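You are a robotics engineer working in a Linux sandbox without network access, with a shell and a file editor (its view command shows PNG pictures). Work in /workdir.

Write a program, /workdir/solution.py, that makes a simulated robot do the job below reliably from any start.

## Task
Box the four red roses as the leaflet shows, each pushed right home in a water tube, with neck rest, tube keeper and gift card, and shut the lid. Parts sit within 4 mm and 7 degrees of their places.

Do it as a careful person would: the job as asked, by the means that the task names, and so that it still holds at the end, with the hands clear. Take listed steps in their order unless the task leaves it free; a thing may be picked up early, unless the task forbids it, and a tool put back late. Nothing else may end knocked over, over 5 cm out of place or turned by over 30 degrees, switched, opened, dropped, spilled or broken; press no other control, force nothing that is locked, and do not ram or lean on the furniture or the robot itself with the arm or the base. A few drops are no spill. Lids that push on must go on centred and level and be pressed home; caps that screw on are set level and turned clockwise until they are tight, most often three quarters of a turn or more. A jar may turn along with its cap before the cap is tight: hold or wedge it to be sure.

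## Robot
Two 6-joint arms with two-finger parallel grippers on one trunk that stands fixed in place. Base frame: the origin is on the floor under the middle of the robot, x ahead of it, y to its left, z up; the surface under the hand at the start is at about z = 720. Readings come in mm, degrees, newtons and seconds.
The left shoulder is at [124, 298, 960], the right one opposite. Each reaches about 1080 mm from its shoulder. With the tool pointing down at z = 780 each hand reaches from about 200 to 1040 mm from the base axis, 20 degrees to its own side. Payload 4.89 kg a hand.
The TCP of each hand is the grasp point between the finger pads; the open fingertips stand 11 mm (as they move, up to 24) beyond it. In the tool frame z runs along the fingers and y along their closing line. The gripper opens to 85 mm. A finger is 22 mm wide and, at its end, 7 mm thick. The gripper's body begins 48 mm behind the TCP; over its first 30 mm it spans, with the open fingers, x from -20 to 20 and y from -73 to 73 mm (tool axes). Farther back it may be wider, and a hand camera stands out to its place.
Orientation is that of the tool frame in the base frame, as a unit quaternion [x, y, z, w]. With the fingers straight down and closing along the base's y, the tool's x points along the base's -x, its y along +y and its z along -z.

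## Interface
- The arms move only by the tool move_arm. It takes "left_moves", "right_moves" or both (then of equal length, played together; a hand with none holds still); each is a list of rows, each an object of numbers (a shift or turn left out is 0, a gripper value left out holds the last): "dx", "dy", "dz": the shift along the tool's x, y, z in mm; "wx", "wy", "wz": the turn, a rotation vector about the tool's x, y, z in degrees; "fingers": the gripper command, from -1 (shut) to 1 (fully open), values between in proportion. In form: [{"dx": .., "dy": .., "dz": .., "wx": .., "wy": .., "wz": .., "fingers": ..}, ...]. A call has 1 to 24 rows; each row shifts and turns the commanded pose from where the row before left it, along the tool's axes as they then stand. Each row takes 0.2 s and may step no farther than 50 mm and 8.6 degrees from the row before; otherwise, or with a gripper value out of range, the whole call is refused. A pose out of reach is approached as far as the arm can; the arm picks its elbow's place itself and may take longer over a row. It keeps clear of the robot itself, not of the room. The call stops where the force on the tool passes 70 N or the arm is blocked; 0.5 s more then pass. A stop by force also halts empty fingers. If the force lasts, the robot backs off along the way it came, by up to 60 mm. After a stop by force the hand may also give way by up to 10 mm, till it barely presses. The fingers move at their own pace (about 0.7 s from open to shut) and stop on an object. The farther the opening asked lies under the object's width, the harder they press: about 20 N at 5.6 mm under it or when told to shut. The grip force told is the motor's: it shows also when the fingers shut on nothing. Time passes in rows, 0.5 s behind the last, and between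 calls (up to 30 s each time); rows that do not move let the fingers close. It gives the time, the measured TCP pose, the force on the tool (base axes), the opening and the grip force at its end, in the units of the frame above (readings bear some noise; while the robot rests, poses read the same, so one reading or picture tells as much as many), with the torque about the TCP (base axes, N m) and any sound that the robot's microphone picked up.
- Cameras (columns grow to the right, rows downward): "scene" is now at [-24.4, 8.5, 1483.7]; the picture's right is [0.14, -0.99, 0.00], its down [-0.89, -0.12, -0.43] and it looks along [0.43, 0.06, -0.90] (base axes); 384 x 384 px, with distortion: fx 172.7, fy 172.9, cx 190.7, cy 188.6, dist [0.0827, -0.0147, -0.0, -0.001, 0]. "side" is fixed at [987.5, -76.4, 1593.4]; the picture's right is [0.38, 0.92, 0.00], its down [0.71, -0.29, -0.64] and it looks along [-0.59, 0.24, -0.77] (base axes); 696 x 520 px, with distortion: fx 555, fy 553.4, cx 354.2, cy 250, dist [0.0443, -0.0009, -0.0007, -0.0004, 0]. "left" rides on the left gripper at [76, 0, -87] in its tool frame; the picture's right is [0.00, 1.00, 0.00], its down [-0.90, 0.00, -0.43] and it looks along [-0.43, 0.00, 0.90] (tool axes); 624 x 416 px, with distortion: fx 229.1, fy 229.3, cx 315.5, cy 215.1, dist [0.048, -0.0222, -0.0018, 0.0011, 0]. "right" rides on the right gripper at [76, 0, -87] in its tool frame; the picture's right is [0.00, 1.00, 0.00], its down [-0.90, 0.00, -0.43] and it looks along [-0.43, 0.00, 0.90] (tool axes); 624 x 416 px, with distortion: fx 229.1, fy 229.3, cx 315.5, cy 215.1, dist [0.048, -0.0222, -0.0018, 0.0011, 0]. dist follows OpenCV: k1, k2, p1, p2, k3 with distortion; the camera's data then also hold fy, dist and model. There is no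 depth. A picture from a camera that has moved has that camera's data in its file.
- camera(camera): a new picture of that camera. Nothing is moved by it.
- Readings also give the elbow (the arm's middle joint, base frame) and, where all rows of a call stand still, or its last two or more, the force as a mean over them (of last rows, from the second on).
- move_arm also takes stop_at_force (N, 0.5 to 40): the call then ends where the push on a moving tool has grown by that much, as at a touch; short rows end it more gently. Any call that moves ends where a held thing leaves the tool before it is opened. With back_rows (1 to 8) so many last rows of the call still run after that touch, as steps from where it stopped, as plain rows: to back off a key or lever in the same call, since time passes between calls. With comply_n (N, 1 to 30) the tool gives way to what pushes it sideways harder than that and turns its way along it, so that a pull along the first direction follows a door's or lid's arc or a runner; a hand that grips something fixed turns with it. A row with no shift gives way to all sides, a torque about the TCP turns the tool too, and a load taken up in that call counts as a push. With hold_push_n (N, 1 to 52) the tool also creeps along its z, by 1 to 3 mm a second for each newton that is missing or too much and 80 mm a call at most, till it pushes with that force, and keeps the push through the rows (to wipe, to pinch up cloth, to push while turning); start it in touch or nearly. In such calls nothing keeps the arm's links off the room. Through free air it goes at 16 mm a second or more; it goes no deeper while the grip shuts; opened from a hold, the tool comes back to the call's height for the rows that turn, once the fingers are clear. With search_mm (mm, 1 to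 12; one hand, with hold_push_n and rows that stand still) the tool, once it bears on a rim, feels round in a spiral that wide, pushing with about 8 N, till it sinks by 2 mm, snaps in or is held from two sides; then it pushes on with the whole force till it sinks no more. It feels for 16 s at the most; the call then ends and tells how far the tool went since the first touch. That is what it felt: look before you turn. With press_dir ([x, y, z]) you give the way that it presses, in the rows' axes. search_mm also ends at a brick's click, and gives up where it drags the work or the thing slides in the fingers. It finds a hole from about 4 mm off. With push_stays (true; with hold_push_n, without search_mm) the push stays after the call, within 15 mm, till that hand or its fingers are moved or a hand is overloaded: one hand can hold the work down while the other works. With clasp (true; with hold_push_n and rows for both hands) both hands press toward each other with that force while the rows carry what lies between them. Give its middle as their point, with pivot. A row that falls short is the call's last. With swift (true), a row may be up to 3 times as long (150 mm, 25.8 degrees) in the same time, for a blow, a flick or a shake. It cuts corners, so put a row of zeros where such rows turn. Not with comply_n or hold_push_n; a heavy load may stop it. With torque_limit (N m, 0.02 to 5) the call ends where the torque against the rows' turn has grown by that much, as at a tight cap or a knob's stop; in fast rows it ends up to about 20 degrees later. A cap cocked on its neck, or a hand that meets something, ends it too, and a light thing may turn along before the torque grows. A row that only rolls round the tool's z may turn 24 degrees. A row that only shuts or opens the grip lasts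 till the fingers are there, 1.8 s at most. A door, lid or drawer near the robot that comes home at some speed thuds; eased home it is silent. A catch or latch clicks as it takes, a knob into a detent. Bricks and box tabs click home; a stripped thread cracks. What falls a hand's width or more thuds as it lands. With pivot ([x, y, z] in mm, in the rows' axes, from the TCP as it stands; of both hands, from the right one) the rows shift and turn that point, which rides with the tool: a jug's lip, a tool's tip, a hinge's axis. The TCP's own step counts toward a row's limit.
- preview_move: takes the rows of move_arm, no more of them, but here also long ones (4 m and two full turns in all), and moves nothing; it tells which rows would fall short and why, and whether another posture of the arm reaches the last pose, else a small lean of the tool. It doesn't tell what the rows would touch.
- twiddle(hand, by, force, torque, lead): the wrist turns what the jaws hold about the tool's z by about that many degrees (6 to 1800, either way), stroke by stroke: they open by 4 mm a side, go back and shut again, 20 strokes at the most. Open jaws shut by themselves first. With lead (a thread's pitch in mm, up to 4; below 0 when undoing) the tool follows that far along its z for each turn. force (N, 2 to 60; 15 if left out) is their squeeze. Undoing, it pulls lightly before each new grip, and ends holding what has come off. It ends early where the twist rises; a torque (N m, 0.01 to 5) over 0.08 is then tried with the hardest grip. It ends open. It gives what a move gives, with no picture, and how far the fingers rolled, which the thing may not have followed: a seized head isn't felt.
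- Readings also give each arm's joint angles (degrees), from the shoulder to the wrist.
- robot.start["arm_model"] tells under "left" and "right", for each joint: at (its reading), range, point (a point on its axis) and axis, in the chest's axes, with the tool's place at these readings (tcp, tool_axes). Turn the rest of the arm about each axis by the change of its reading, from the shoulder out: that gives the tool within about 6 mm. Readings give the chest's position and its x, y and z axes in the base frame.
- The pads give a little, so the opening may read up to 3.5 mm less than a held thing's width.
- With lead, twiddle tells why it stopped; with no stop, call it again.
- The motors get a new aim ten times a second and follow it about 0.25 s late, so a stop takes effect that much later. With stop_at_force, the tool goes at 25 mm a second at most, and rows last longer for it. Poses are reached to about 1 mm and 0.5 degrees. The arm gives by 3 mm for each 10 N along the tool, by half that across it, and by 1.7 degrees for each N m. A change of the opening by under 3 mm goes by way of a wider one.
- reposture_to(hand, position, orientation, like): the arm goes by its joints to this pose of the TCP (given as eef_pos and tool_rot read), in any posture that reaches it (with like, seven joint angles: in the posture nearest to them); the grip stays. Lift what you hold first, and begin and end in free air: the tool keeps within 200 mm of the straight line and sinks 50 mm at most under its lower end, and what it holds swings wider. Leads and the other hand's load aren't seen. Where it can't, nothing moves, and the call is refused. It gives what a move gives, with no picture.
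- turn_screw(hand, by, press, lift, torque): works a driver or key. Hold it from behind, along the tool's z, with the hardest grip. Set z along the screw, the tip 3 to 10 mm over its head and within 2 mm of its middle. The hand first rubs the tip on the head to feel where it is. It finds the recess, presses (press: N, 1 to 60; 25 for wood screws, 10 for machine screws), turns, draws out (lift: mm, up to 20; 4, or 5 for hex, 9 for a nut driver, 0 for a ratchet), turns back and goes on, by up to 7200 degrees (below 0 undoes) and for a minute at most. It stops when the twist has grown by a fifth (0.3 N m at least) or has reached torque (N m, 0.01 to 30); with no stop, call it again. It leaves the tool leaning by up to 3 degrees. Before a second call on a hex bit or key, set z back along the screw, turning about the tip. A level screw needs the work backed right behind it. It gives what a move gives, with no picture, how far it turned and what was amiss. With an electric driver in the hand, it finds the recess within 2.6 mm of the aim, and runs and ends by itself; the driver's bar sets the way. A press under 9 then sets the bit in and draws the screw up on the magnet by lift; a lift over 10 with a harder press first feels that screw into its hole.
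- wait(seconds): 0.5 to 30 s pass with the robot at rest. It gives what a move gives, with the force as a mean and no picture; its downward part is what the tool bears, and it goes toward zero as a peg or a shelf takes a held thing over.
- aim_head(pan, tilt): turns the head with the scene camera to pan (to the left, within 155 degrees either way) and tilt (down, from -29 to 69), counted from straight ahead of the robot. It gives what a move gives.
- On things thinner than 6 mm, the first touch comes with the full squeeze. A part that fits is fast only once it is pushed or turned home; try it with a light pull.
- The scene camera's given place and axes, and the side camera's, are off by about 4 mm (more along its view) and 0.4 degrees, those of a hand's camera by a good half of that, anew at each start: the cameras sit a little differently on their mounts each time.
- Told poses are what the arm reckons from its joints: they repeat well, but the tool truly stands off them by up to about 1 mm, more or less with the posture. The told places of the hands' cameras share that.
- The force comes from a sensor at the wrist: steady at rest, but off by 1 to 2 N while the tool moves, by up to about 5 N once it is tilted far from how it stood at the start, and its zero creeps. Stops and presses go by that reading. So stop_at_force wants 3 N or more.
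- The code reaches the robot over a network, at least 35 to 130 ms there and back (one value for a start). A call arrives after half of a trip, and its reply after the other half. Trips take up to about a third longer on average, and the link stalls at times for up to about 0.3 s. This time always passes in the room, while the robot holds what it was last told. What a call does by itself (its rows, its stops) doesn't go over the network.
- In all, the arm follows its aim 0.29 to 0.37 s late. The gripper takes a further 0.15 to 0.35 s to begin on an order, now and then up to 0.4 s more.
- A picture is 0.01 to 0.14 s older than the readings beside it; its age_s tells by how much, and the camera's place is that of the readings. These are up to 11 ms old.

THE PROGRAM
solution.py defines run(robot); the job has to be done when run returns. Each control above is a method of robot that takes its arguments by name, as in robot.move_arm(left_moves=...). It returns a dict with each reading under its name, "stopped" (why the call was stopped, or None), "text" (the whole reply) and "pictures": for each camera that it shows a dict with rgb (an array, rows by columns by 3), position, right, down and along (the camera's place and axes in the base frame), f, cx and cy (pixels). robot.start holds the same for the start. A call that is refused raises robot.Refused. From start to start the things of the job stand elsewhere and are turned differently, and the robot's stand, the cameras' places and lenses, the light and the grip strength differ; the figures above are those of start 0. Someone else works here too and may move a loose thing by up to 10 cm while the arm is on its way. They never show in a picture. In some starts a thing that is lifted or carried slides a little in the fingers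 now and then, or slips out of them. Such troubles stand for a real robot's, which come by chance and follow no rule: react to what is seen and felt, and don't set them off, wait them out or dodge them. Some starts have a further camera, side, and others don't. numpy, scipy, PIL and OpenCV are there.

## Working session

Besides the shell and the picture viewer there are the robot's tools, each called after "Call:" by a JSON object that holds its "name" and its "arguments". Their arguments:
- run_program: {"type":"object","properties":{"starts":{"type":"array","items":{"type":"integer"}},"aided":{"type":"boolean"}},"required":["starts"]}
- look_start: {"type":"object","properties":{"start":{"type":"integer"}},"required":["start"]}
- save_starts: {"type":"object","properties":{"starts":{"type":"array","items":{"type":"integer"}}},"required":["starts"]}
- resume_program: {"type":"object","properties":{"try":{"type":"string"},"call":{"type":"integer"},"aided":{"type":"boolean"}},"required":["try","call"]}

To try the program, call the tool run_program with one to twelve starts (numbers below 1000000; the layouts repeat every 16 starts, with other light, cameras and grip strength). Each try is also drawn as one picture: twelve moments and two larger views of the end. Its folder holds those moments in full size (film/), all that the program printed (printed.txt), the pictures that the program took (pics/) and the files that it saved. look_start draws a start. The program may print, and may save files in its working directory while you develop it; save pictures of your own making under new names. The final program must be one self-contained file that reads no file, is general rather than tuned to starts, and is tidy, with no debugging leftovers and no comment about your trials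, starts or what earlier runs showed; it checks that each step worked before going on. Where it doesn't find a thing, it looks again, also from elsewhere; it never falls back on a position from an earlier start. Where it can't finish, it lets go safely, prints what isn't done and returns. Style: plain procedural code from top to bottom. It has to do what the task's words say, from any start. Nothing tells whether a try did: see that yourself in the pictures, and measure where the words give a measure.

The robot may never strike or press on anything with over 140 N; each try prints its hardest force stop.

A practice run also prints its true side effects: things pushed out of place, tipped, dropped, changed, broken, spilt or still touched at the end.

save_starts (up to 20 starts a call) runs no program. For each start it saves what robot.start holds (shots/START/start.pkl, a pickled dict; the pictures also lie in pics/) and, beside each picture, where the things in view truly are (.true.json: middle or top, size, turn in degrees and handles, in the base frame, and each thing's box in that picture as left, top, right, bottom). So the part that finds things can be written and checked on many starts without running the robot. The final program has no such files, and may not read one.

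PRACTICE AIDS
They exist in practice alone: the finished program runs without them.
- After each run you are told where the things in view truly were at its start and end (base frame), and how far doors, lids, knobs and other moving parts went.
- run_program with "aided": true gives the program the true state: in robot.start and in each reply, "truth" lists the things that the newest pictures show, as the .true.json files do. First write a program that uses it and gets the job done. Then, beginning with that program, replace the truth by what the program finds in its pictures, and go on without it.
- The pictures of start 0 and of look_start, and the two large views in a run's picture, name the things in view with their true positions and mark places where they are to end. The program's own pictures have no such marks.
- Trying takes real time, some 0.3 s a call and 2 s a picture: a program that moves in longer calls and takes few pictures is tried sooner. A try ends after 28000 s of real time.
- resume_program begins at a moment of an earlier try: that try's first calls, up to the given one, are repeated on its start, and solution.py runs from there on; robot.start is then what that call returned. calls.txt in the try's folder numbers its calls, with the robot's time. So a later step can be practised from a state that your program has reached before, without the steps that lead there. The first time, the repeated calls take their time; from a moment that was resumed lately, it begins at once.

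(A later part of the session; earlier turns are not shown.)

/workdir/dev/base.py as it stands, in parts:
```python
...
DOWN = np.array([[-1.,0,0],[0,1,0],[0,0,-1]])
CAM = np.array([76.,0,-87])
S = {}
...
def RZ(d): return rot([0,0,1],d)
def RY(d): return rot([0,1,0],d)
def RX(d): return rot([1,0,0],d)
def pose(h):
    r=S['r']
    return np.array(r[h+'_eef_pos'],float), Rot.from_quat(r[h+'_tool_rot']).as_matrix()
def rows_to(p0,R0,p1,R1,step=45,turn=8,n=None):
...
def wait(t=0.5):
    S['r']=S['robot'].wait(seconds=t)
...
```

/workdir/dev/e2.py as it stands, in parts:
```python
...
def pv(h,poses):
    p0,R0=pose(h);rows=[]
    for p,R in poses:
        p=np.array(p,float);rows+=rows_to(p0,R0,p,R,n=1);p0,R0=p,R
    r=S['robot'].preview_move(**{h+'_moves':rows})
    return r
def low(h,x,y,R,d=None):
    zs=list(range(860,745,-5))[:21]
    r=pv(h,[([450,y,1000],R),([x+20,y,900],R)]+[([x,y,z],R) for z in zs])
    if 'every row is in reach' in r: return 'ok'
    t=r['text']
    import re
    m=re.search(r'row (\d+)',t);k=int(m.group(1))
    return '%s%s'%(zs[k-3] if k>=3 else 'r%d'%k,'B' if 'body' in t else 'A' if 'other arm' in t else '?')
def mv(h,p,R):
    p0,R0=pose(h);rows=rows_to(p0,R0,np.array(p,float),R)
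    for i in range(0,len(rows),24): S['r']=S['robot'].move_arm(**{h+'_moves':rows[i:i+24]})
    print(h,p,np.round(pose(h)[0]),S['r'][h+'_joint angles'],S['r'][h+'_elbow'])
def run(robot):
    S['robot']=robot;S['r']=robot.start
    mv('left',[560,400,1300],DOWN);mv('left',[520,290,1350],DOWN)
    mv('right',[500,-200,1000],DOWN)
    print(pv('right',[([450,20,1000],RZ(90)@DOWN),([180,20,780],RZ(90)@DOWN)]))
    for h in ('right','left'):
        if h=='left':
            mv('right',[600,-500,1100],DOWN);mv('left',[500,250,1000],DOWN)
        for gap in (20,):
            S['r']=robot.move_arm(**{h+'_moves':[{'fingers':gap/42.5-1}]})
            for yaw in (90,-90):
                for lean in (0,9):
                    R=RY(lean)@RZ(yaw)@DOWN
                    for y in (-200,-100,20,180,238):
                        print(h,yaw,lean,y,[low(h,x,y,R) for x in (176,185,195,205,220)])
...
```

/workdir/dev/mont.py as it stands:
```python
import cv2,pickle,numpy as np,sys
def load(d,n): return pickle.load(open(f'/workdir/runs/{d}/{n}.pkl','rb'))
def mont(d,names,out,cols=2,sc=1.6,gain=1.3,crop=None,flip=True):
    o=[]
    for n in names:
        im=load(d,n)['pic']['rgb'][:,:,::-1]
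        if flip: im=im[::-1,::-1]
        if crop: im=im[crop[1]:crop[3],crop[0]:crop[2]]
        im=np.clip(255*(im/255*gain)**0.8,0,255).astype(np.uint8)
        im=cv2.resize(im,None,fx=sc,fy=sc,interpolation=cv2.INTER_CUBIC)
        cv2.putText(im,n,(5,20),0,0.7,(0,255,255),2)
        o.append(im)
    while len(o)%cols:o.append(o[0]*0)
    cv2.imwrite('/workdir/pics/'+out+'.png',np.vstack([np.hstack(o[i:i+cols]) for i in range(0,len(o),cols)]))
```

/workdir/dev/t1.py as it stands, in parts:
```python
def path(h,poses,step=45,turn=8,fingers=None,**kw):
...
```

```bash
cd /workdir && python - <<'E'
s=open('dev/e2.py').read()
s=s[:s.index('def run')]+'''
def low(h,x,y,R,d=None):
    zs=list(range(840,730,-5))[:22]
    r=pv(h,[([450,y,1000],R),([x+20,y,900],R)]+[([x,y,z],R) for z in zs])
    if 'every row is in reach' in r: return 'ok'
    t=r['text']
    import re
    m=re.search(r'row (\\d+)',t);k=int(m.group(1))
    return '%s%s'%(zs[k-3] if k>=3 else 'r%d'%k,'B' if 'body' in t else 'A' if 'other arm' in t else '?')
def run(robot):
    S['robot']=robot;S['r']=robot.start
    mv('left',[560,400,1300],DOWN);mv('left',[520,290,1350],DOWN)
    mv('right',[500,-200,1000],DOWN)
    h='right'
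    for gap in (0,10,20,40,85):
        S['r']=robot.move_arm(**{h+'_moves':[{'fingers':gap/42.5-1}]})
        for yaw,lean in ((90,0),(90,9),(90,18),(90,30),(90,45),(60,0),(0,0),(0,30)):
            if gap in(10,40) and lean>9 or gap in(10,40) and yaw!=90:continue
            R=RY(lean)@RZ(yaw)@DOWN
            print(gap,yaw,lean,[low(h,x,20,R) for x in (160,170,178,184,190,196,202,210)])
    S['r']=robot.move_arm(**{h+'_moves':[{'fingers':12/42.5-1}]})
    for roll in (-60,-45,-30,30,45,60):
        for lean in (0,9):
            R=RY(lean)@RX(roll)@RZ(90)@DOWN
            print('roll',roll,lean,[low(h,x,20,R) for x in (160,170,178,184,190,196,202,210)])
'''
open('dev/e2.py','w').write(s)
E
cat dev/base.py dev/e2.py > solution.py
```

```text
(no output)
```

Call:
{"name": "run_program", "arguments": {"starts": [0], "aided": true}}

```text
start 0: the program ran to its end; ended at 37 s after 329 calls; force stops 0; side effects: none; picture: runs/011_start0/film.png
truly, at the start (base frame, mm): long rose box middle [368.0, 111.0, 752.0], turned -91.0 degrees; neck rest middle [187.0, 182.0, 745.0], turned -99.0 degrees; tube keeper middle [222.0, 177.0, 753.0], turned -99.0 degrees; gift card middle [182.0, 23.0, 753.0], turned -81.0 degrees; water tube middle [264.0, 358.0, 766.0], turned -83.0 degrees; water tube middle [310.0, 363.0, 766.0], turned -83.0 degrees; water tube middle [356.0, 368.0, 766.0], turned -83.0 degrees; water tube middle [401.0, 373.0, 766.0], turned -83.0 degrees; long red rose middle [332.0, -114.0, 733.0], turned 0.0 degrees; short red rose middle [297.0, -157.0, 734.0], turned 0.0 degrees; long red rose middle [332.0, -200.0, 733.0], turned 0.0 degrees; short red rose middle [297.0, -243.0, 734.0], turned 0.0 degrees; rose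 box leaflet middle [638.0, 80.0, 853.0], turned -95.0 degrees; rose box lid middle [486.0, 109.0, 863.0], turned to 112.0 degrees (shut 0.0, open 112.0); tube rack middle [333.0, 366.0, 738.0], turned -83.0 degrees
truly, at the end (base frame, mm): long rose box middle [368.0, 111.0, 752.0], turned -91.0 degrees; neck rest middle [187.0, 182.0, 745.0], turned -99.0 degrees; tube keeper middle [222.0, 177.0, 753.0], turned -99.0 degrees; gift card middle [182.0, 23.0, 753.0], turned -81.0 degrees; water tube middle [264.0, 358.0, 766.0], turned -83.0 degrees; water tube middle [310.0, 363.0, 766.0], turned -83.0 degrees; water tube middle [356.0, 368.0, 766.0], turned -83.0 degrees; water tube middle [401.0, 373.0, 766.0], turned -83.0 degrees; long red rose middle [332.0, -114.0, 733.0], turned 0.0 degrees; short red rose middle [297.0, -157.0, 734.0], turned 0.0 degrees; long red rose middle [332.0, -200.0, 733.0], turned 0.0 degrees; short red rose middle [297.0, -243.0, 734.0], turned 0.0 degrees; rose box lid middle [486.0, 109.0, 863.0], turned to 112.0 degrees (shut 0.0, open 112.0); rose box leaflet middle [638.0, 80.0, 853.0], turned -95.0 degrees
truly, parts that move: rose box lid turns from 0 (shut) to 112 (open) degrees: 112 at the start, 112 to 112 on the way, 112 at the end
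820B', '820B', '785B', '775B', '775B', '770B', '760B', '750B']
0 0 0 ['820B', '820B', '755B', 'ok', 'ok', 'ok', 'ok', 'ok']
0 0 30 ['820B', '820B', '815B', '810B', 'ok', 'ok', 'ok', 'ok']
10 90 0 ['820B', '820B', '815B', '780B', '775B', '775B', '765B', '755B']
10 90 9 ['820B', '820B', '815B', '775B', '770B', '760B', '750B', 'ok']
20 90 0 ['820B', '820B', '820B', '815B', '780B', '775B', '775B', '760B']
20 90 9 ['820B', '820B', '815B', '810B', '770B', '770B', '755B', '735B']
20 90 18 ['820B', '815B', '815B', '815B', '805B', '760B', 'ok', 'ok']
20 90 30 ['825B', '810B', '810B', '810B', '800B', 'ok', 'ok', 'ok']
20 90 45 ['825B', '820B', '805B', '805B', '800B', 'ok', 'ok', 'ok']
20 60 0 ['820B', '820B', '820B', '815B', '780B', '775B', '775B', '760B']
20 0 0 ['820B', '820B', '755B', 'ok', 'ok', 'ok', 'ok', 'ok']
20 0 30 ['820B', '820B', '815B', '810B', 'ok', 'ok', 'ok', 'ok']
40 90 0 ['820B', '820B', '820B', '820B', '815B', '805B', '775B', '775B']
40 90 9 ['815B', '815B', '815B', '815B', '815B', '805B', '765B', '755B']
85 90 0 ['805B', '805B', '805B', '805B', '805B', '805B', '805B', '805B']
85 90 9 ['800B', '800B', '800B', '800B', '800B', '800B', '800B', '800B']
85 90 18 ['795B', '795B', '795B', '795B', '795B', '795B', '795B', '790B']
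85 90 30 ['785B', '785B', '785B', '785B', '785B', '785B', '785B', '780B']
85 90 45 ['770B', '770B', '770B', '770B', '770B', '770B', '770B', 'ok']
85 60 0 ['805B', '805B', '805B', '805B', '805B', '805B', '805B', '805B']
85 0 0 ['805B', '805B', '750B', 'ok', 'ok', 'ok', 'ok', 'ok']
85 0 30 ['810B', '805B', '795B', 'ok', 'ok', 'ok', 'ok', 'ok']
roll -60 0 ['840A', '840A', '835A', '795B', '795B', '795B', '790B', '785B']
roll -60 9 ['815B', '815B', '815B', '805B', '790B', '790B', '785B', '775B']
roll -45 0 ['825A', '820B', '815B', '790B', '790B', '790B', '785B', '775B']
roll -45 9 ['820B', '820B', '815B', '805B', '785B', '785B', '775B', '760B']
roll -30 0 ['820B', '820B', '815B', '785B', '785B', '785B', '775B', '765B']
roll -30 9 ['820B', '820B', '820B', '810B', '780B', '775B', '765B', '750B']
roll 30 0 ['820B', '820B', '815B', '785B', '785B', '785B', '775B', '765B']
roll 30 9 ['820B', '820B', '820B', '810B', '780B', '775B', '765B', '750B']
roll 45 0 ['820B', '820B', '815B', '790B', '790B', '790B', '785B', '775B']
roll 45 9 ['820B', '820B', '815B', '805B', '785B', '785B', '775B', '760B']
roll 60 0 ['840B', '840B', '835B', '830B', '820B', '815B', '800B', '795B']
roll 60 9 ['835B', '830B', '825B', '810B', '800B', '790B', '785B', '785B']
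```

```bash
cd /workdir && head -20 runs/011_start0/printed.txt | cut -c1-200
```

```text
left [560, 400, 1300] [ 561.  400. 1300.] [-13.1, 3.2, 0.0, 63.2, 66.4, 90.1, -13.1] [84.9, 419.0, 1384.1]
left [520, 290, 1350] [ 520.  290. 1350.] [-0.5, 3.6, 0.0, 54.4, 57.9, 90.1, -0.4] [86.1, 413.0, 1384.2]
right [500, -200, 1000] [ 499. -200. 1001.] [10.8, 0.9, 0.0, 110.4, 111.5, 90.1, 10.7] [65.2, -411.9, 1385.1]
0 90 0 ['820B', '815B', '780B', '775B', '775B', '765B', '760B', '750B']
0 90 9 ['820B', '820B', '775B', '770B', '765B', '755B', '745B', 'ok']
0 90 18 ['820B', '820B', '810B', '765B', '750B', '735B', 'ok', 'ok']
0 90 30 ['820B', '820B', '815B', 'ok', 'ok', 'ok', 'ok', 'ok']
0 90 45 ['815B', '815B', '815B', 'ok', 'ok', 'ok', 'ok', 'ok']
0 60 0 ['820B', '820B', '785B', '775B', '775B', '770B', '760B', '750B']
0 0 0 ['820B', '820B', '755B', 'ok', 'ok', 'ok', 'ok', 'ok']
0 0 30 ['820B', '820B', '815B', '810B', 'ok', 'ok', 'ok', 'ok']
10 90 0 ['820B', '820B', '815B', '780B', '775B', '775B', '765B', '755B']
10 90 9 ['820B', '820B', '815B', '775B', '770B', '760B', '750B', 'ok']
20 90 0 ['820B', '820B', '820B', '815B', '780B', '775B', '775B', '760B']
20 90 9 ['820B', '820B', '815B', '810B', '770B', '770B', '755B', '735B']
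20 90 18 ['820B', '815B', '815B', '815B', '805B', '760B', 'ok', 'ok']
20 90 30 ['825B', '810B', '810B', '810B', '800B', 'ok', 'ok', 'ok']
20 90 45 ['825B', '820B', '805B', '805B', '800B', 'ok', 'ok', 'ok']
20 60 0 ['820B', '820B', '820B', '815B', '780B', '775B', '775B', '760B']
20 0 0 ['820B', '820B', '755B', 'ok', 'ok', 'ok', 'ok', 'ok']
```

```bash
cd /workdir && python - <<'E'
import json,glob
seen=set()
for f in sorted(glob.glob('shots/*/pics/*.true.json')):
    for t in json.load(open(f))['things']:
        if t['name'] not in seen:
            seen.add(t['name']);print(t)
E
python - <<'E'
import sys;sys.path.insert(0,'/workdir/dev')
from mont import *
mont('009_start0',['sv_l','sv_r','sv_c','card_pre','neck_pre','tube_pre'],'m1',2,1.4)
E
```

```text
{'name': 'long rose box', 'centre': [368.0, 111.0, 752.0], 'size': [366.0, 168.0, 64.0], 'yaw': -91.0, 'tilt': 0, 'foot_top_z': [720.0, 784.0], 'box': [-29, -30, 166, 87]}
{'name': 'neck rest', 'centre': [187.0, 182.0, 745.0], 'size': [160.0, 6.0, 38.0], 'yaw': -99.0, 'tilt': 0, 'foot_top_z': [726.0, 764.0]}
{'name': 'tube keeper', 'centre': [222.0, 177.0, 753.0], 'size': [160.0, 6.0, 54.0], 'yaw': -99.0, 'tilt': 0, 'foot_top_z': [726.0, 780.0]}
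{'name': 'gift card', 'centre': [182.0, 23.0, 753.0], 'size': [80.0, 2.0, 54.0], 'yaw': -81.0, 'tilt': 9, 'foot_top_z': [726.0, 780.0]}
{'name': 'water tube', 'centre': [264.0, 358.0, 766.0], 'size': [21.0, 21.0, 77.0], 'yaw': -83.0, 'tilt': 0, 'foot_top_z': [728.0, 805.0]}
{'name': 'long red rose', 'centre': [332.0, -114.0, 733.0], 'size': [46.0, 46.0, 334.0], 'yaw': 0.0, 'tilt': 86, 'foot_top_z': [700.0, 767.0]}
{'name': 'short red rose', 'centre': [297.0, -157.0, 734.0], 'size': [46.0, 46.0, 264.0], 'yaw': 0.0, 'tilt': 85, 'foot_top_z': [700.0, 767.0]}
{'name': 'rose box leaflet', 'centre': [638.0, 80.0, 853.0], 'size': [420.0, 193.0, 265.0], 'yaw': -95.0, 'tilt': 0, 'foot_top_z': [720.0, 985.0], 'box': [-33, 126, 199, 334]}
{'name': 'rose box lid', 'centre': [486.0, 109.0, 863.0], 'handles': [[520.0, 108.0, 947.0]], 'moves': 'turns', 'axis': [0.02, 1.0, 0.0], 'pivot': [452.0, 109.0, 784.0], 'now': 112.0, 'shut_open': [0.0, 112.0], 'box': [-34, 71, 141, 146]}
{'name': 'tube rack', 'centre': [333.0, 366.0, 738.0], 'size': [60.0, 190.0, 36.0], 'yaw': -83.0, 'tilt': 0, 'foot_top_z': [720.0, 756.0], 'box': [160, -31, 233, 61]}
{'name': 'satin reel', 'centre': [818.0, 115.0, 733.0], 'size': [58.0, 58.0, 26.0], 'yaw': -180.0, 'tilt': 0, 'foot_top_z': [720.0, 746.0], 'box': [289, 288, 320, 321]}
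{'name': 'slotted block', 'centre': [411.0, 117.0, 729.0], 'size': [120.0, 67.0, 18.0], 'yaw': -84.0, 'tilt': 0, 'foot_top_z': [720.0, 738.0], 'box': [180, -8, 276, 64]}
{'name': 'card holder', 'centre': [342.0, -118.0, 728.0], 'size': [60.0, 36.0, 16.0], 'yaw': -117.0, 'tilt': 0, 'foot_top_z': [720.0, 736.0]}
```

View /workdir/pics/m1.png

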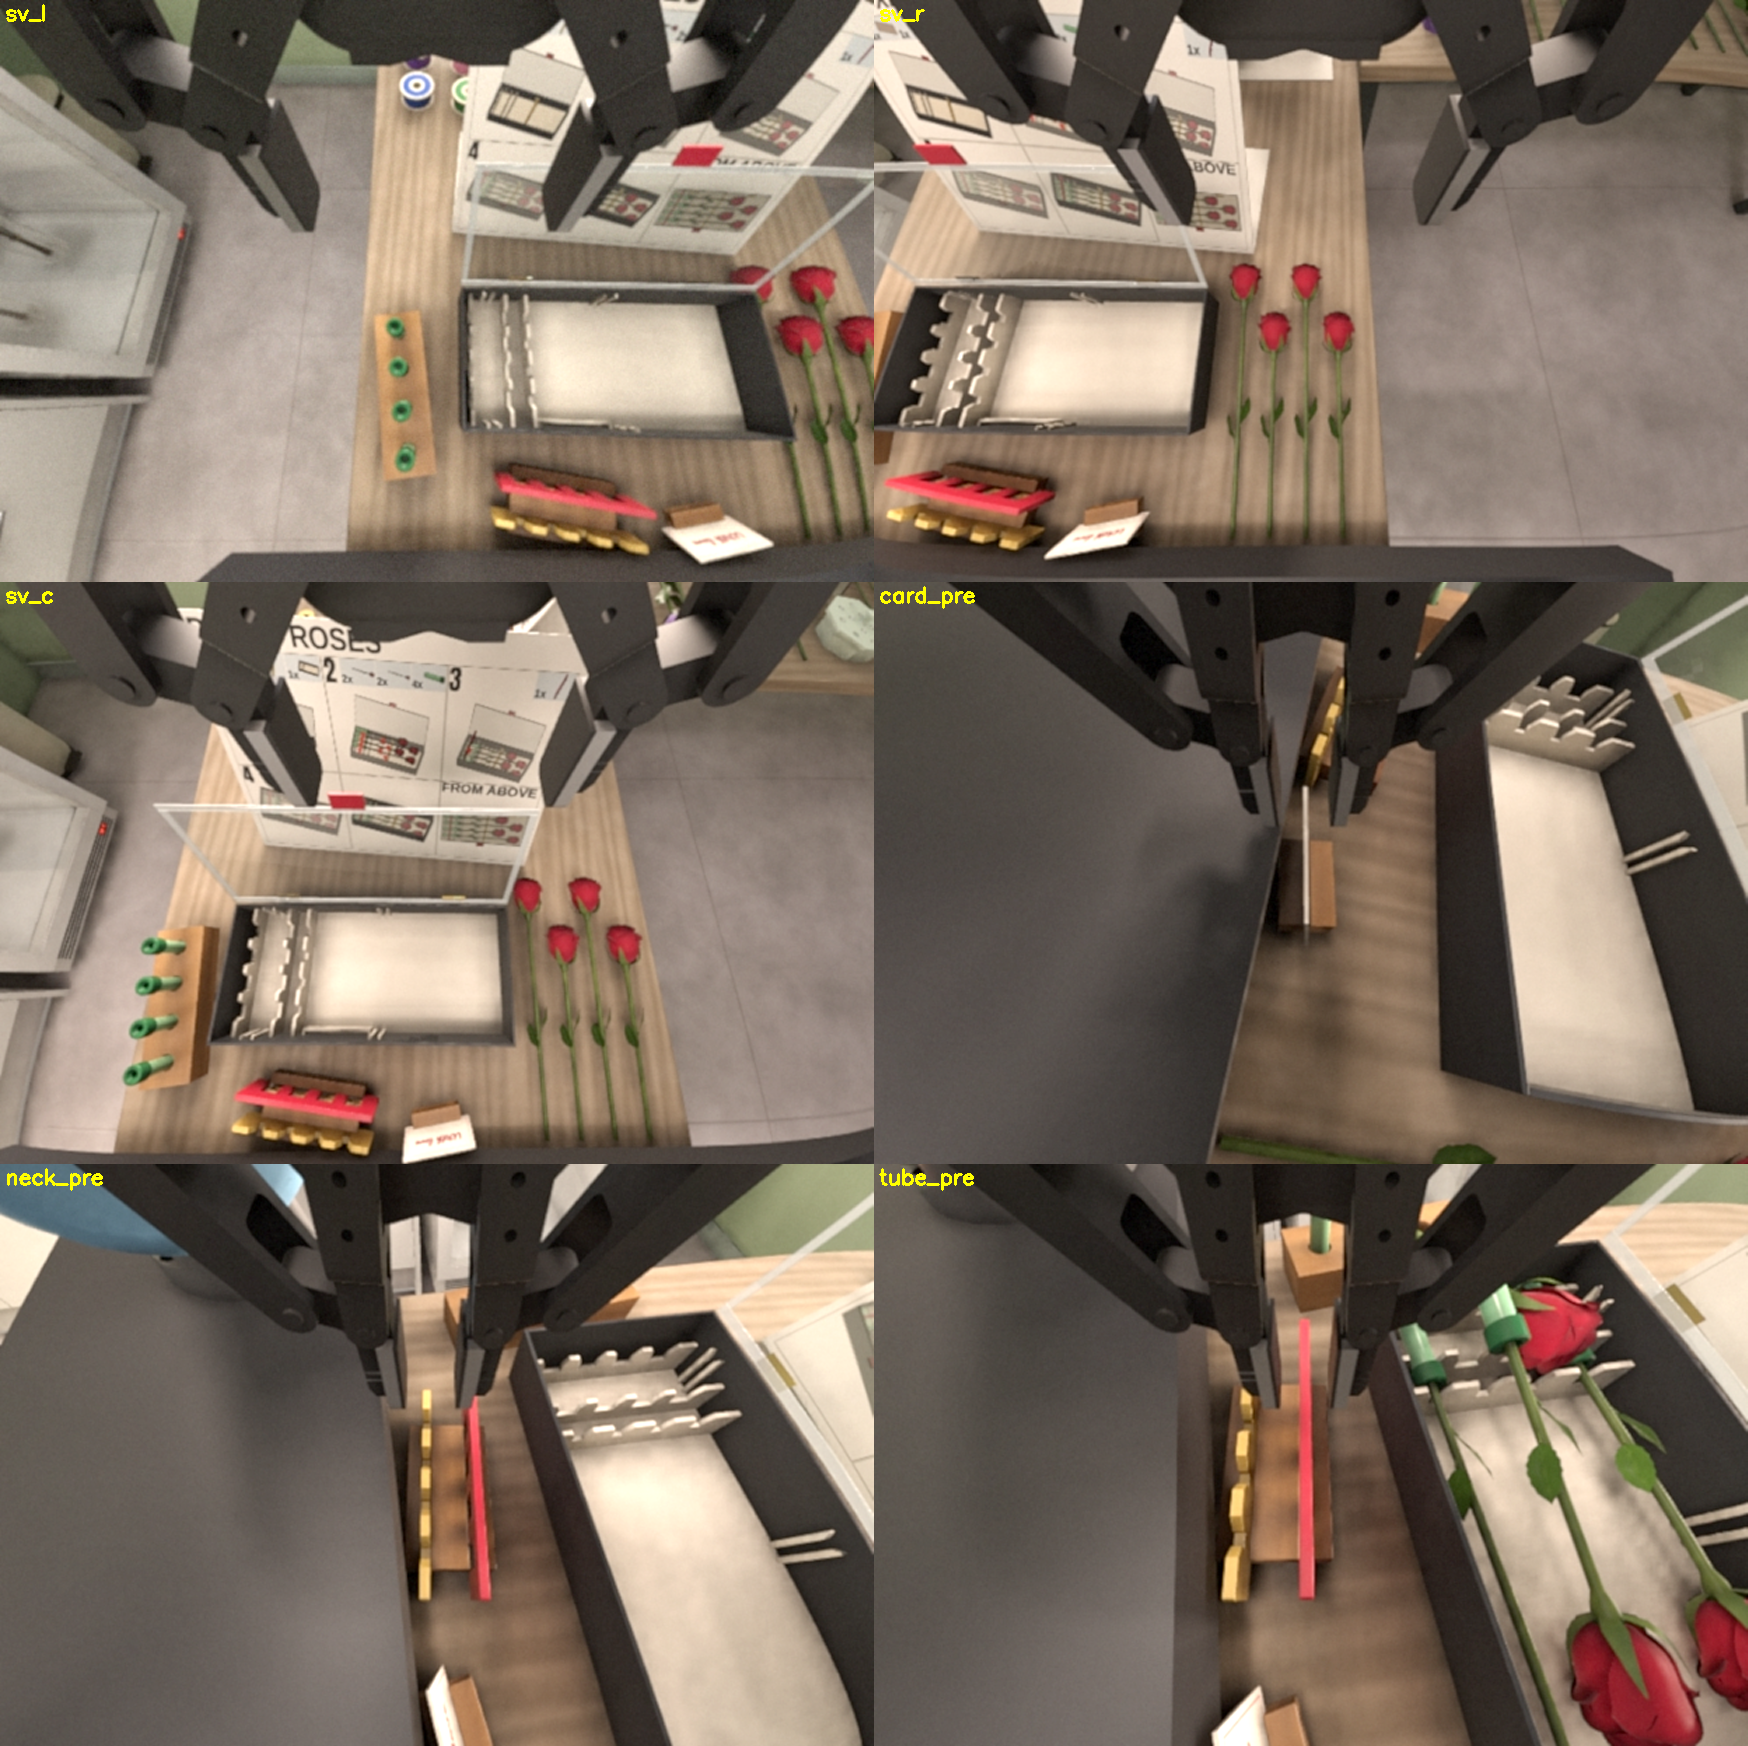

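```bash
cd /workdir && python - <<'E'
import pickle
V=pickle.load(open('runs/009_start0/r1_over.pkl','rb'))
print(V['r'].keys()); print(V['r']['text']); print(V['r'].get('truth')); print(V['truth']); print({k:v for k,v in V['pic'].items() if k!='rgb'})
E
tail -5 runs/009_start0/calls.txt | cut -c1-300
```

```text
dict_keys(['stopped', 'text', 'clock', 'left_eef_pos', 'left_tool_rot', 'left_force', 'left_moment', 'left_finger_gap', 'left_grasp_force', 'left_joint angles', 'left_elbow', 'right_eef_pos', 'right_tool_rot', 'right_force', 'right_moment', 'right_finger_gap', 'right_grasp_force', 'right_joint angles', 'right_elbow', "right joints allow a turn about the tool's z of", 'chest position', 'chest axes', 'head pan, tilt', 'truth'])
clock: 144.6
left_eef_pos: [750.5, 479.6, 1151.2]
left_tool_rot: [0.003, 1.0, -0.001, 0.002]
left_force: [-0.1, -0.1, -0.1]
left_moment: [0.02, -0.05, 0.01]
left_finger_gap: 85.1
left_grasp_force: 0.0
left_joint angles: [-16.1, 26.7, 0.0, 55.5, 82.3, 89.9, -16.5]
left_elbow: [245.0, 465.9, 1340.0]
right_eef_pos: [303.1, 348.4, 911.5]
right_tool_rot: [-0.476, 0.747, 0.251, 0.391]
right_force: [-1.0, -0.8, 0.4]
right_moment: [0.05, -0.06, 0.03]
right_finger_gap: 5.9
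right_grasp_force: 18.8
right_joint angles: [62.1, 43.0, 0.0, 97.8, 196.1, 87.6, -1.5]
right_elbow: [188.9, -161.0, 1270.8]
right joints allow a turn about the tool's z of: [50.0, -170.0]
chest position: [-0.1, -0.2, 960.1]
chest axes: [[1.0, 0.0, 0.0], [0.0, 1.0, 0.0], [0.0, 0.0, 1.0]]
head pan, tilt: [7.9, 64.2]
[{'name': 'long rose box', 'centre': [368.0, 111.0, 752.0], 'size': [366.0, 168.0, 64.0], 'yaw': -91.0, 'tilt': 0, 'foot_top_z': [720.0, 784.0]}, {'name': 'neck rest', 'centre': [187.0, 182.0, 745.0], 'size': [160.0, 6.0, 38.0], 'yaw': -99.0, 'tilt': 0, 'foot_top_z': [726.0, 764.0]}, {'name': 'tube keeper', 'centre': [222.0, 177.0, 753.0], 'size': [160.0, 6.0, 54.0], 'yaw': -99.0, 'tilt': 0, 'foot_top_z': [726.0, 780.0]}, {'name': 'gift card', 'centre': [182.0, 23.0, 753.0], 'size': [80.0, 2.0, 54.0], 'yaw': -81.0, 'tilt': 9, 'foot_top_z': [726.0, 780.0]}, {'name': 'water tube', 'centre': [264.0, 357.0, 766.0], 'size': [21.0, 21.0, 77.0], 'yaw': -80.0, 'tilt': 0, 'foot_top_z': [728.0, 805.0]}, {'name': 'water tube', 'centre': [311.0, 363.0, 767.0], 'size': [21.0, 21.0, 77.0], 'yaw': -84.0, 'tilt': 2, 'foot_top_z': [728.0, 805.0]}, {'name': 'water tube', 'centre': [356.0, 368.0, 766.0], 'size': [21.0, 21.0, 77.0], 'yaw': -83.0, 'tilt': 0, 'foot_top_z': [728.0, 805.0]}, {'name': 'water tube', 'centre': [401.0, 373.0, 766.0], 'size': [21.0, 21.0, 77.0], 'yaw': -83.0, 'tilt': 0, 'foot_top_z': [728.0, 805.0]}, {'name': 'long red rose', 'centre': [304.0, 341.0, 793.0], 'size': [46.0, 46.0, 334.0], 'yaw': -144.0, 'tilt': 95, 'foot_top_z': [752.0, 833.0]}, {'name': 'short red rose', 'centre': [310.0, 363.0, 947.0], 'size': [46.0, 46.0, 264.0], 'yaw': 65.0, 'tilt': 0, 'foot_top_z': [814.0, 1079.0]}, {'name': 'long red rose', 'centre': [332.0, -200.0, 733.0], 'size': [46.0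, 46.0, 334.0], 'yaw': 0.0, 'tilt': 86, 'foot_top_z': [700.0, 767.0]}, {'name': 'short red rose', 'centre': [297.0, -243.0, 734.0], 'size': [46.0, 46.0, 264.0], 'yaw': 0.0, 'tilt': 85, 'foot_top_z': [700.0, 767.0]}, {'name': 'tube rack', 'centre': [333.0, 366.0, 738.0], 'size': [60.0, 190.0, 36.0], 'yaw': -83.0, 'tilt': 0, 'foot_top_z': [720.0, 756.0]}, {'name': 'slotted block', 'centre': [205.0, 180.0, 729.0], 'size': [120.0, 67.0, 18.0], 'yaw': -99.0, 'tilt': 0, 'foot_top_z': [720.0, 738.0]}, {'name': 'rose box lid', 'centre': [486.0, 109.0, 863.0], 'handles': [[520.0, 108.0, 947.0]], 'moves': 'turns', 'axis': [0.02, 1.0, 0.0], 'pivot': [452.0, 109.0, 784.0], 'now': 112.0, 'shut_open': [0.0, 112.0]}, {'name': 'card holder', 'centre': [185.0, 23.0, 728.0], 'size': [60.0, 36.0, 16.0], 'yaw': -81.0, 'tilt': 0, 'foot_top_z': [720.0, 736.0]}]
[{'name': 'long rose box', 'centre': [368.0, 111.0, 752.0], 'size': [366.0, 168.0, 64.0], 'yaw': -91.0, 'tilt': 0, 'foot_top_z': [720.0, 784.0]}, {'name': 'neck rest', 'centre': [187.0, 182.0, 745.0], 'size': [160.0, 6.0, 38.0], 'yaw': -99.0, 'tilt': 0, 'foot_top_z': [726.0, 764.0]}, {'name': 'tube keeper', 'centre': [222.0, 177.0, 753.0], 'size': [160.0, 6.0, 54.0], 'yaw': -99.0, 'tilt': 0, 'foot_top_z': [726.0, 780.0]}, {'name': 'gift card', 'centre': [182.0, 23.0, 753.0], 'size': [80.0, 2.0, 54.0], 'yaw': -81.0, 'tilt': 9, 'foot_top_z': [726.0, 780.0]}, {'name': 'water tube', 'centre': [264.0, 357.0, 766.0], 'size': [21.0, 21.0, 77.0], 'yaw': -80.0, 'tilt': 0, 'foot_top_z': [728.0, 805.0]}, {'name': 'water tube', 'centre': [311.0, 363.0, 767.0], 'size': [21.0, 21.0, 77.0], 'yaw': -84.0, 'tilt': 2, 'foot_top_z': [728.0, 805.0]}, {'name': 'water tube', 'centre': [356.0, 368.0, 766.0], 'size': [21.0, 21.0, 77.0], 'yaw': -83.0, 'tilt':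 0, 'foot_top_z': [728.0, 805.0]}, {'name': 'water tube', 'centre': [401.0, 373.0, 766.0], 'size': [21.0, 21.0, 77.0], 'yaw': -83.0, 'tilt': 0, 'foot_top_z': [728.0, 805.0]}, {'name': 'long red rose', 'centre': [304.0, 341.0, 793.0], 'size': [46.0, 46.0, 334.0], 'yaw': -144.0, 'tilt': 95, 'foot_top_z': [752.0, 833.0]}, {'name': 'short red rose', 'centre': [310.0, 363.0, 947.0], 'size': [46.0, 46.0, 264.0], 'yaw': 65.0, 'tilt': 0, 'foot_top_z': [814.0, 1079.0]}, {'name': 'long red rose', 'centre': [332.0, -200.0, 733.0], 'size': [46.0, 46.0, 334.0], 'yaw': 0.0, 'tilt': 86, 'foot_top_z': [700.0, 767.0]}, {'name': 'short red rose', 'centre': [297.0, -243.0, 734.0], 'size': [46.0, 46.0, 264.0], 'yaw': 0.0, 'tilt': 85, 'foot_top_z': [700.0, 767.0]}, {'name': 'tube rack', 'centre': [333.0, 366.0, 738.0], 'size': [60.0, 190.0, 36.0], 'yaw': -83.0, 'tilt': 0, 'foot_top_z': [720.0, 756.0]}, {'name': 'slotted block', 'centre': [205.0, 180.0, 729.0], 'size': [120.0, 67.0, 18.0], 'yaw': -99.0, 'tilt': 0, 'foot_top_z': [720.0, 738.0]}, {'name': 'rose box lid', 'centre': [486.0, 109.0, 863.0], 'handles': [[520.0, 108.0, 947.0]], 'moves': 'turns', 'axis': [0.02, 1.0, 0.0], 'pivot': [452.0, 109.0, 784.0], 'now': 112.0, 'shut_open': [0.0, 112.0]}, {'name': 'card holder', 'centre': [185.0, 23.0, 728.0], 'size': [60.0, 36.0, 16.0], 'yaw': -81.0, 'tilt': 0, 'foot_top_z': [720.0, 736.0]}]
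{'position': array([254.9, 245.3, 898.5]), 'right': array([-0.9061,  0.4228,  0.0031]), 'down': array([0.07  , 0.1429, 0.9873]), 'along': array([ 0.417 ,  0.8949, -0.159 ]), 'f': 229.1, 'cx': 315.5, 'cy': 215.1, 'fy': 229.3, 'dist': array([ 0.048 , -0.0222, -0.0018,  0.0011,  0.    ]), 'model': 'radial', 'age_s': 0.108}
265 335.4 s camera
266 336.5 s move_arm
267 336.6 s camera
268 339.5 s move_arm
269 339.6 s camera
```

```bash
cd /workdir && cat > dev/t2.py <<'E'
LOG=[];W={};HELD={}
class Wrap:
    def __init__(s,robot): s.robot=robot
    def __getattr__(s,n):
        f=getattr(s.robot,n)
        def g(**kw):
            r=f(**kw)
            if n!='preview_move': note(n,r)
            return r
        return g
def note(n,r):
    if 'right_eef_pos' in r: S['r']=r
    p,R=pose('right');T=r.get('truth') or []
    LOG.append((n,S['r']['clock'],S.get('tag'),p,R,S['r']['right_finger_gap'],T,r['text'] if r.get('stopped') else ''))
    for l in r['text'].split('\n'):
        if 'heard' in l: print('  ',S.get('tag'),l)
    if r.get('stopped') and 'as much as was asked' not in r['stopped']: print('  STOP',S.get('tag'),r['stopped'][:200])
    if HELD:
        c=[t for t in T if t['name']==HELD['name']]
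        if c:
            t=min(c,key=lambda t:np.linalg.norm(R.T@(t['centre']-p)-HELD['q']));q=R.T@(t['centre']-p)
            if np.linalg.norm(q-HELD['q'])>2.5:
                print('  SLID',S['tag'],S['r']['clock'],np.round(HELD['q'],1),'->',np.round(q,1),t['centre'],t['yaw'],t['tilt'],'gap',S['r']['right_finger_gap']);HELD['q']=q
                if np.linalg.norm(q)>200 or S['r']['right_finger_gap']<0.5:HELD.clear()
def hold(name,near):
    p,R=pose('right');T=see('right',S['tag']+'_grip').get(name,[])
    if not T:print('  held not seen');return
    t=min(T,key=lambda t:np.linalg.norm(np.subtract(t['centre'],near)))
    HELD.update(name=name,q=R.T@(t['centre']-p));print('  hold',S['tag'],np.round(HELD['q'],1),t['yaw'],t['tilt'],S['r']['right_finger_gap'],S['r']['right_grasp_force'])
def grip(h,gap):
    if gap>0:HELD.clear()
    S['robot'].move_arm(**{h+'_moves':[{'fingers':float(np.clip(gap/42.5-1,-1,1))}]})
def path(h,poses,step=45,turn=8,fingers=None,**kw):
    p0,R0=pose(h);rows=[]
    for p,R in poses:
        p=np.array(p,float);rows+=rows_to(p0,R0,p,R,step,turn);p0,R0=p,R
    if fingers is not None: rows[0]['fingers']=fingers/42.5-1
    for i in range(0,len(rows),24):
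        r=S['robot'].move_arm(**{h+'_moves':rows[i:i+24]},**kw)
        if r['stopped'] or 'out of reach' in r['text']: break
    q,Q=pose(h);e=np.linalg.norm(q-p0)
    if r['stopped'] or e>3: print('  !!',S.get('tag'),np.round(p0),'err',np.round(q-p0,1),'F' if r['stopped'] else '',r[h+'_force'],[l[60:200] for l in r['text'].split('\n') if 'short' in l])
def reach(h,poses):
    p0,R0=pose(h);rows=[]
    for p,R in poses:
        p=np.array(p,float);rows+=rows_to(p0,R0,p,R,n=1);p0,R0=p,R
    r=S['robot'].preview_move(**{h+'_moves':rows});S['why']=r['text']
    return 'every row is in reach' in r
def nudge(h,p,R,tol=0.5):
    for i in range(4):
        q,Q=pose(h)
        if np.linalg.norm((q-p)[:2])<tol and abs(q[2]-p[2])<1 and Rot.from_matrix(Q.T@R).magnitude()<0.008:break
        S['robot'].move_arm(**{h+'_moves':rows_to(q,Q,np.array(p),R)+[{}]})
K={}
def see(cam,name=None):
    r=S['robot'].camera(camera=cam)
    if name: pickle.dump(dict(pic=r['pictures'][cam],truth=r['truth'],h=cam,r={k:v for k,v in S['r'].items() if k not in('pictures','truth')}),open(name+'.pkl','wb'))
    new={}
    for t in r['truth']: new.setdefault(t['name'],[]).append(t)
    for k,v in new.items():
        if len(v)==1 and 'red rose' not in k and 'water' not in k and 'reel' not in k:
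            if k in K and np.linalg.norm(np.subtract(K[k][0]['centre'],v[0]['centre']))>3 and k!=HELD.get('name'): print('  changed',S.get('tag'),k,K[k][0]['centre'],v[0]['centre'],v[0].get('yaw'),v[0].get('tilt'))
            K[k]=v
    return new
def box():
    b=K['long rose box'][0];return np.r_[b['centre'][:2],720.],RZ(b['yaw'])
def up(z):
    p,Q=pose('right');return (np.r_[p[:2],max(p[2],z)],Q)
def placed(name):
    t=K[name][0];o,B=box();print('PLACED',name,np.round(B.T@(t['centre']-o),1),t['yaw'],t['tilt'])
def plate(name,u,H):
    S['tag']=tag=name[:4];t=K[name][0]
    for k in range(3):
        R=RZ(t['yaw']+180)@DOWN
        top=np.r_[t['centre'][:2],t['foot_top_z'][1]]
        path('right',[up(900),(np.r_[top[0]+10,top[1],900],R),(np.r_[top[0]+10,top[1],835],R)],fingers=20)
        t0=t;see('right',tag+'_pre');t=K[name][0]
        if np.linalg.norm(np.subtract(t0['centre'],t['centre']))<2:break
    for gap,depth in ((18,16),(14,13),(11,10),(10,9)):
        grip('right',gap);g=top+[0,0,24-depth]
        if reach('right',[(g+[0,0,35],R),(g,R)]):break
    print(tag,'gap',gap,'depth',depth)
    path('right',[(g+[0,0,30],R)]);nudge('right',g+[0,0,30],R)
    path('right',[(g,R)],step=10,stop_at_force=6);nudge('right',g,R)
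    grip('right',0);hold(name,top)
    path('right',[(g+[0,0,25],R)],step=8)
    o,B=box();Rb=B@RZ(90)@DOWN
    c=o+B@[u,0,3+H+24-depth]
    path('right',[(np.r_[g[0]+10,g[1],880],R)]);see('right',tag+'_up')
    path('right',[(np.r_[c[:2]+[-20,0],880],RZ(45)@Rb),(c+[0,0,72],Rb)])
    see('right',tag+'_over');o,B=box();Rb=B@RZ(90)@DOWN
    c=o+B@[u,0,3+H+24-depth]
    Ry=RZ(14)@Rb
    path('right',[(c+[0,0,70],Ry)]);nudge('right',c+[0,0,70],Ry)
    path('right',[(c+[0,0,53],Ry)],step=4,stop_at_force=4)
    path('right',[(c+[0,0,53],Rb)],turn=4,stop_at_force=6);nudge('right',c+[0,0,53],Rb);see('right',tag+'_sq')
    path('right',[(c+[0,0,-5],Rb)],step=5,stop_at_force=8);print(tag,'seat %.1f'%(pose('right')[0][2]-c[2]));see('right',tag+'_seat')
    grip('right',20)
    path('right',[(c+[0,0,110],Rb)],step=25);see('right',tag+'_done');placed(name)
def card():
    S['tag']='card';name='gift card';t=K[name][0]
    for k in range(3):
        C=RZ(t['yaw']);R=C@RZ(180)@DOWN
        foot=np.array(t['centre'])+C@RX(t['tilt'])@[0,0,-27]
        path('right',[up(900),(np.r_[foot[0]+5,foot[1],900],R),(np.r_[foot[0]+5,foot[1],845],R)],fingers=24)
        t0=t;see('right','card_pre');t=K[name][0]
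        if np.linalg.norm(np.subtract(t0['centre'],t['centre']))<2:break
    for gap,off,back in ((24,0,2),(18,0,3),(16,20,3),(16,-20,3),(14,25,3),(14,-25,3),(12,25,4),(12,-25,4)):
        grip('right',gap);g=foot+C@[off,-back,54+24-9]
        if reach('right',[(g+[0,0,35],R),(g,R)]):break
    print('card gap',gap,'off',off)
    path('right',[(g+[0,0,20],R)]);nudge('right',g+[0,0,20],R)
    path('right',[(g,R)],step=10,stop_at_force=6);nudge('right',g,R)
    grip('right',0);hold(name,foot)
    path('right',[(g+[0,0,25],R)],step=8)
    path('right',[(np.r_[g[0]+10,g[1],880],R)]);see('right','card_up')
    for k in range(2):
        o,B=box();Rb=B@RZ(180)@DOWN
        c=o+B@[-42.5+off,-78.3,65+24]
        path('right',[up(870),(np.r_[c[:2],870],Rb),(c+[0,0,52],Rb)])
        nudge('right',c+[0,0,52],Rb);see('right','card_over')
        if np.linalg.norm(box()[0]-o)<2:break
    path('right',[(c+[0,0,18],Rb)],step=5,stop_at_force=4);nudge('right',c+[0,0,18],Rb);see('right','card_low')
    path('right',[(c,Rb)],step=4,stop_at_force=4);see('right','card_in')
    grip('right',12)
    path('right',[(c+[0,0,60],Rb)],step=25);see('right','card_done');placed(name)
G=np.array([0,0,21.])
def near(n,name,c):
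    v=n.get(name,[])
    return min(v,key=lambda x:np.linalg.norm(np.subtract(x['centre'],c))) if v else None
def rose(i,t,tube,lane):
    name=t['name'];L=t['size'][2];S['tag']=tag='r%d'%i
    for k in range(4):
        o,B=box()
        sl=20/(L-26);az0=t['yaw'] if k and moved else S.pop('az0',0);moved=False
        d=RZ(az0)[:,0]
        tip=np.r_[t['centre'][:2],723]-(L/2-1)*d
        ax=d*np.cos(sl)+[0,0,np.sin(sl)]
        g=tip+86*ax
        side=(B.T@(g-o))[0]-183
        roll=max(0,57-side)*0.9
        R=RZ(az0)@RX(roll)@RY(30)@DOWN
        path('right',[up(900),(np.r_[g[0]+40,g[1],900],R),(g-R@G-60*R[:,2],R)],fingers=16)
        n=see('right',tag+'_pre%d'%k);t1=near(n,name,t['centre'])
        if np.linalg.norm(np.subtract(t1['centre'],t['centre']))>2: print('  ROSE MOVED',t,n.get(name));t=t1;moved=True;continue
        path('right',[(g-R@G-8*R[:,2],R)],step=15,stop_at_force=6);nudge('right',g-R@G-8*R[:,2],R)
        path('right',[(g-R@G+4*R[:,2],R)],step=2,stop_at_force=3.5)
        p=pose('right')[0]+[0,0,.5];nudge('right',p,R)
        grip('right',0)
        if roll<3:break
        s=B@[62-side,0,0];path('right',[(p+[0,0,2],R),(p+s+[0,0,2],R),(p+s,R)],step=8);grip('right',16)
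        path('right',[(p+s-60*R[:,2],R)],step=15);t=near(see('right',tag+'_shift'),name,t['centre']);print('  shifted',side,t['centre'],t['yaw'],t['tilt'])
        e=np.subtract(t['centre'][:2],(g+s)[:2]);S['az0']=np.degrees(np.arctan2(e[1],e[0]))
    hold(name,t['centre'])
    p,Q=pose('right');tipT=Q.T@(tip-p);tipT[1]=0;axT=Q.T@ax;axT[1]=0;axT/=np.linalg.norm(axT)
    A=np.c_[axT,[0,1,0],np.cross(axT,[0,1,0])]
    def P(at,az,el,roll=0):
        Rr=RZ(az)@RY(-el)@RX(roll)@A.T
        return np.array(at)-Rr@(tipT+86*axT),Rr
    path('right',[(p+[0,0,30],R)],step=10)
    path('right',[P(np.r_[g[:2],900],az0,4)]);see('right',tag+'_up')
    m=np.r_[tube['centre'][:2],tube['foot_top_z'][1]]
    H=np.r_[max(o[0]-40,390),o[1]-20,950]
    path('right',[P(np.r_[max(g[0],330),g[1],950],0,40),P(H,0,50)])
    for k in range(2):
        for az in (30,45,60,75,90):
            way=[P(H+[0,60,0],az,80),P(m+[0,0,130],az,90),P(m+[0,0,100],az,90)]
            if reach('right',way+[P(m+[0,0,10],az,90)]):break
        else: print('  NO AZ',S['why'])
        print(tag,'az',az,m)
        path('right',way[:2]);see('right',tag+'_high')
        path('right',way[2:]);nudge('right',*way[2])
        n=see('right',tag+'_over');t1=near(n,'water tube',tube['centre'])
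        if np.linalg.norm(np.subtract(t1['centre'],tube['centre']))<2:break
        print('  TUBE MOVED',tube,n['water tube']);tube=t1;m=np.r_[tube['centre'][:2],tube['foot_top_z'][1]];path('right',[up(950)])
    path('right',[P(m+[0,0,86-58],az,90)],step=5,stop_at_force=4)
    if S['r']['stopped']: see('right',tag+'_stuck');return False
    path('right',[P(m+[0,0,86-75],az,90)],step=2,stop_at_force=10);print(tag,'home %.1f'%(pose('right')[0][2]-P(m+[0,0,86],az,90)[0][2]))
    see('right',tag+'_home')
    path('right',[P(m+[0,0,86-20],az,90)],step=10);path('right',[P(m+[0,0,130],az,90)],step=20)
    see('right',tag+'_lift')
    path('right',[P(H+[0,60,0],az,80),P(H,0,50)])
    for k in range(2):
        o,B=box();yb=np.degrees(np.arctan2(B[1,0],B[0,0]))
        roll={51:20,17:0,-17:0,-51:-12}[lane]
        c=o+B@[-164.5+86,lane,30.5]
        path('right',[P(np.r_[o[0]-10,c[1],920],yb,35),P(c+[0,0,100],yb,0,roll),P(c+[0,0,50],yb,0,roll)])
        nudge('right',*P(c+[0,0,50],yb,0,roll));see('right',tag+'_box')
        if np.linalg.norm(box()[0]-o)<2:break
    path('right',[P(c+[0,0,-4],yb,0,roll)],step=4,stop_at_force=3.5);print(tag,'laid %.1f'%(pose('right')[0][2]-P(c,yb,0,roll)[0][2]))
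    see('right',tag+'_laid')
    grip('right',13)
    p,Q=pose('right')
    path('right',[(p-30*Q[:,2],Q),(p-30*Q[:,2]+[-10,0,70],Q)],step=15)
    n=see('right',tag+'_done');o,B=box()
    for k in (name,'water tube'):
        for x in n.get(k,[]):
            q=B.T@(x['centre']-o)
            if abs(q[1]-lane)<15 and abs(q[0])<180: print('PLACED',k,np.round(q,1),x['yaw'],x['tilt'])
    return True
def lid():
    S['tag']='lid';o,B=box()
    def P(th,gap):
        psi=min(100,max(th,58))
        E=np.array([0,84-185*np.cos(np.radians(th)),64+185*np.sin(np.radians(th))])
        w=np.array([0,-np.cos(np.radians(psi)),np.sin(np.radians(psi))]);n=np.array([0,np.sin(np.radians(psi)),np.cos(np.radians(psi))])
        z=-w;y=-n;R=B@np.c_[np.cross(y,z),y,z]
        return o+B@(E+n*gap/2+w*(24-11)),R
    def now(): return [t['now'] for t in S['r']['truth'] if 'now' in t]
    p,R=P(111,14);p0,Q=pose('right')
    path('right',[(np.r_[p0[:2],1050],Q),(np.r_[o[:2],1060],R),(p-70*R[:,2],R),(p-40*R[:,2],R)],fingers=30);see('right','lid_pre')
    path('right',[(p,R)],step=8,stop_at_force=4);see('right','lid_on')
    grip('right',14);out=[]
    for th in (100,90,75):
        path('right',[P(th,14)],step=10,stop_at_force=6);out.append((th,now()))
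    path('right',[P(65,36)],step=10,fingers=36)
    for th in (55,45,35,25,15,8,3,0,-3):
        path('right',[P(th,36)],step=8,stop_at_force=6);out.append((th,now()))
        if th in(45,8):see('right','lid_%d'%th)
    p,R=pose('right');print(out)
    path('right',[(p+B@[0,-12,0],R),(p+B@[0,-12,90],R)],step=10);see('right','lid_end');print('LID',now())
def job():
    S['tag']='start'
    for h in('left','right'):
        p,R=pose(h);path(h,[(np.r_[p[:2],1100],DOWN)],fingers=85)
    path('left',[([500,330,1350],DOWN),([350,245,1440],DOWN)]);see('left','sv_l')
    path('right',[([450,-60,1130],RY(8)@DOWN)])
    n=see('right','sv_c');K.update(n)
    o,B=box()
    for k,(c,yaw) in enumerate([([0,-40,260],0),([-90,-10,220],-90),([90,-10,220],90)]):
        R=RZ(yaw)@DOWN;path('right',[(o+B@c-R@CAM,R)]);wait();see('right','cal%d'%k)
    roses=sorted(K['long red rose']+K['short red rose'],key=lambda t:t['centre'][1]);tubes=sorted(K['water tube'],key=lambda t:t['centre'][0])
    m=np.mean([t['centre'] for t in tubes],0);R=RZ(90)@DOWN
    path('right',[(np.r_[m[0],m[1]-10,1020]-R@CAM,R)]);wait();see('right','rack')
    card()
    plate('neck rest',11.8,38)
    for i,lane in enumerate([51,17,-17,-51]):
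        if not rose(i,roses[i],tubes[i],lane):return
    plate('tube keeper',-145,54)
    o,B=box();R=DOWN;path('right',[(o+B@[0,-40,260]-R@CAM,R)],fingers=85);see('right','full')
    lid()
def run(robot):
    S['robot']=Wrap(robot);S['r']=robot.start
    try: job()
    finally: pickle.dump(LOG,open('log.pkl','wb'))
E
cat dev/base.py dev/t2.py > solution.py
```

```text
(no output)
```

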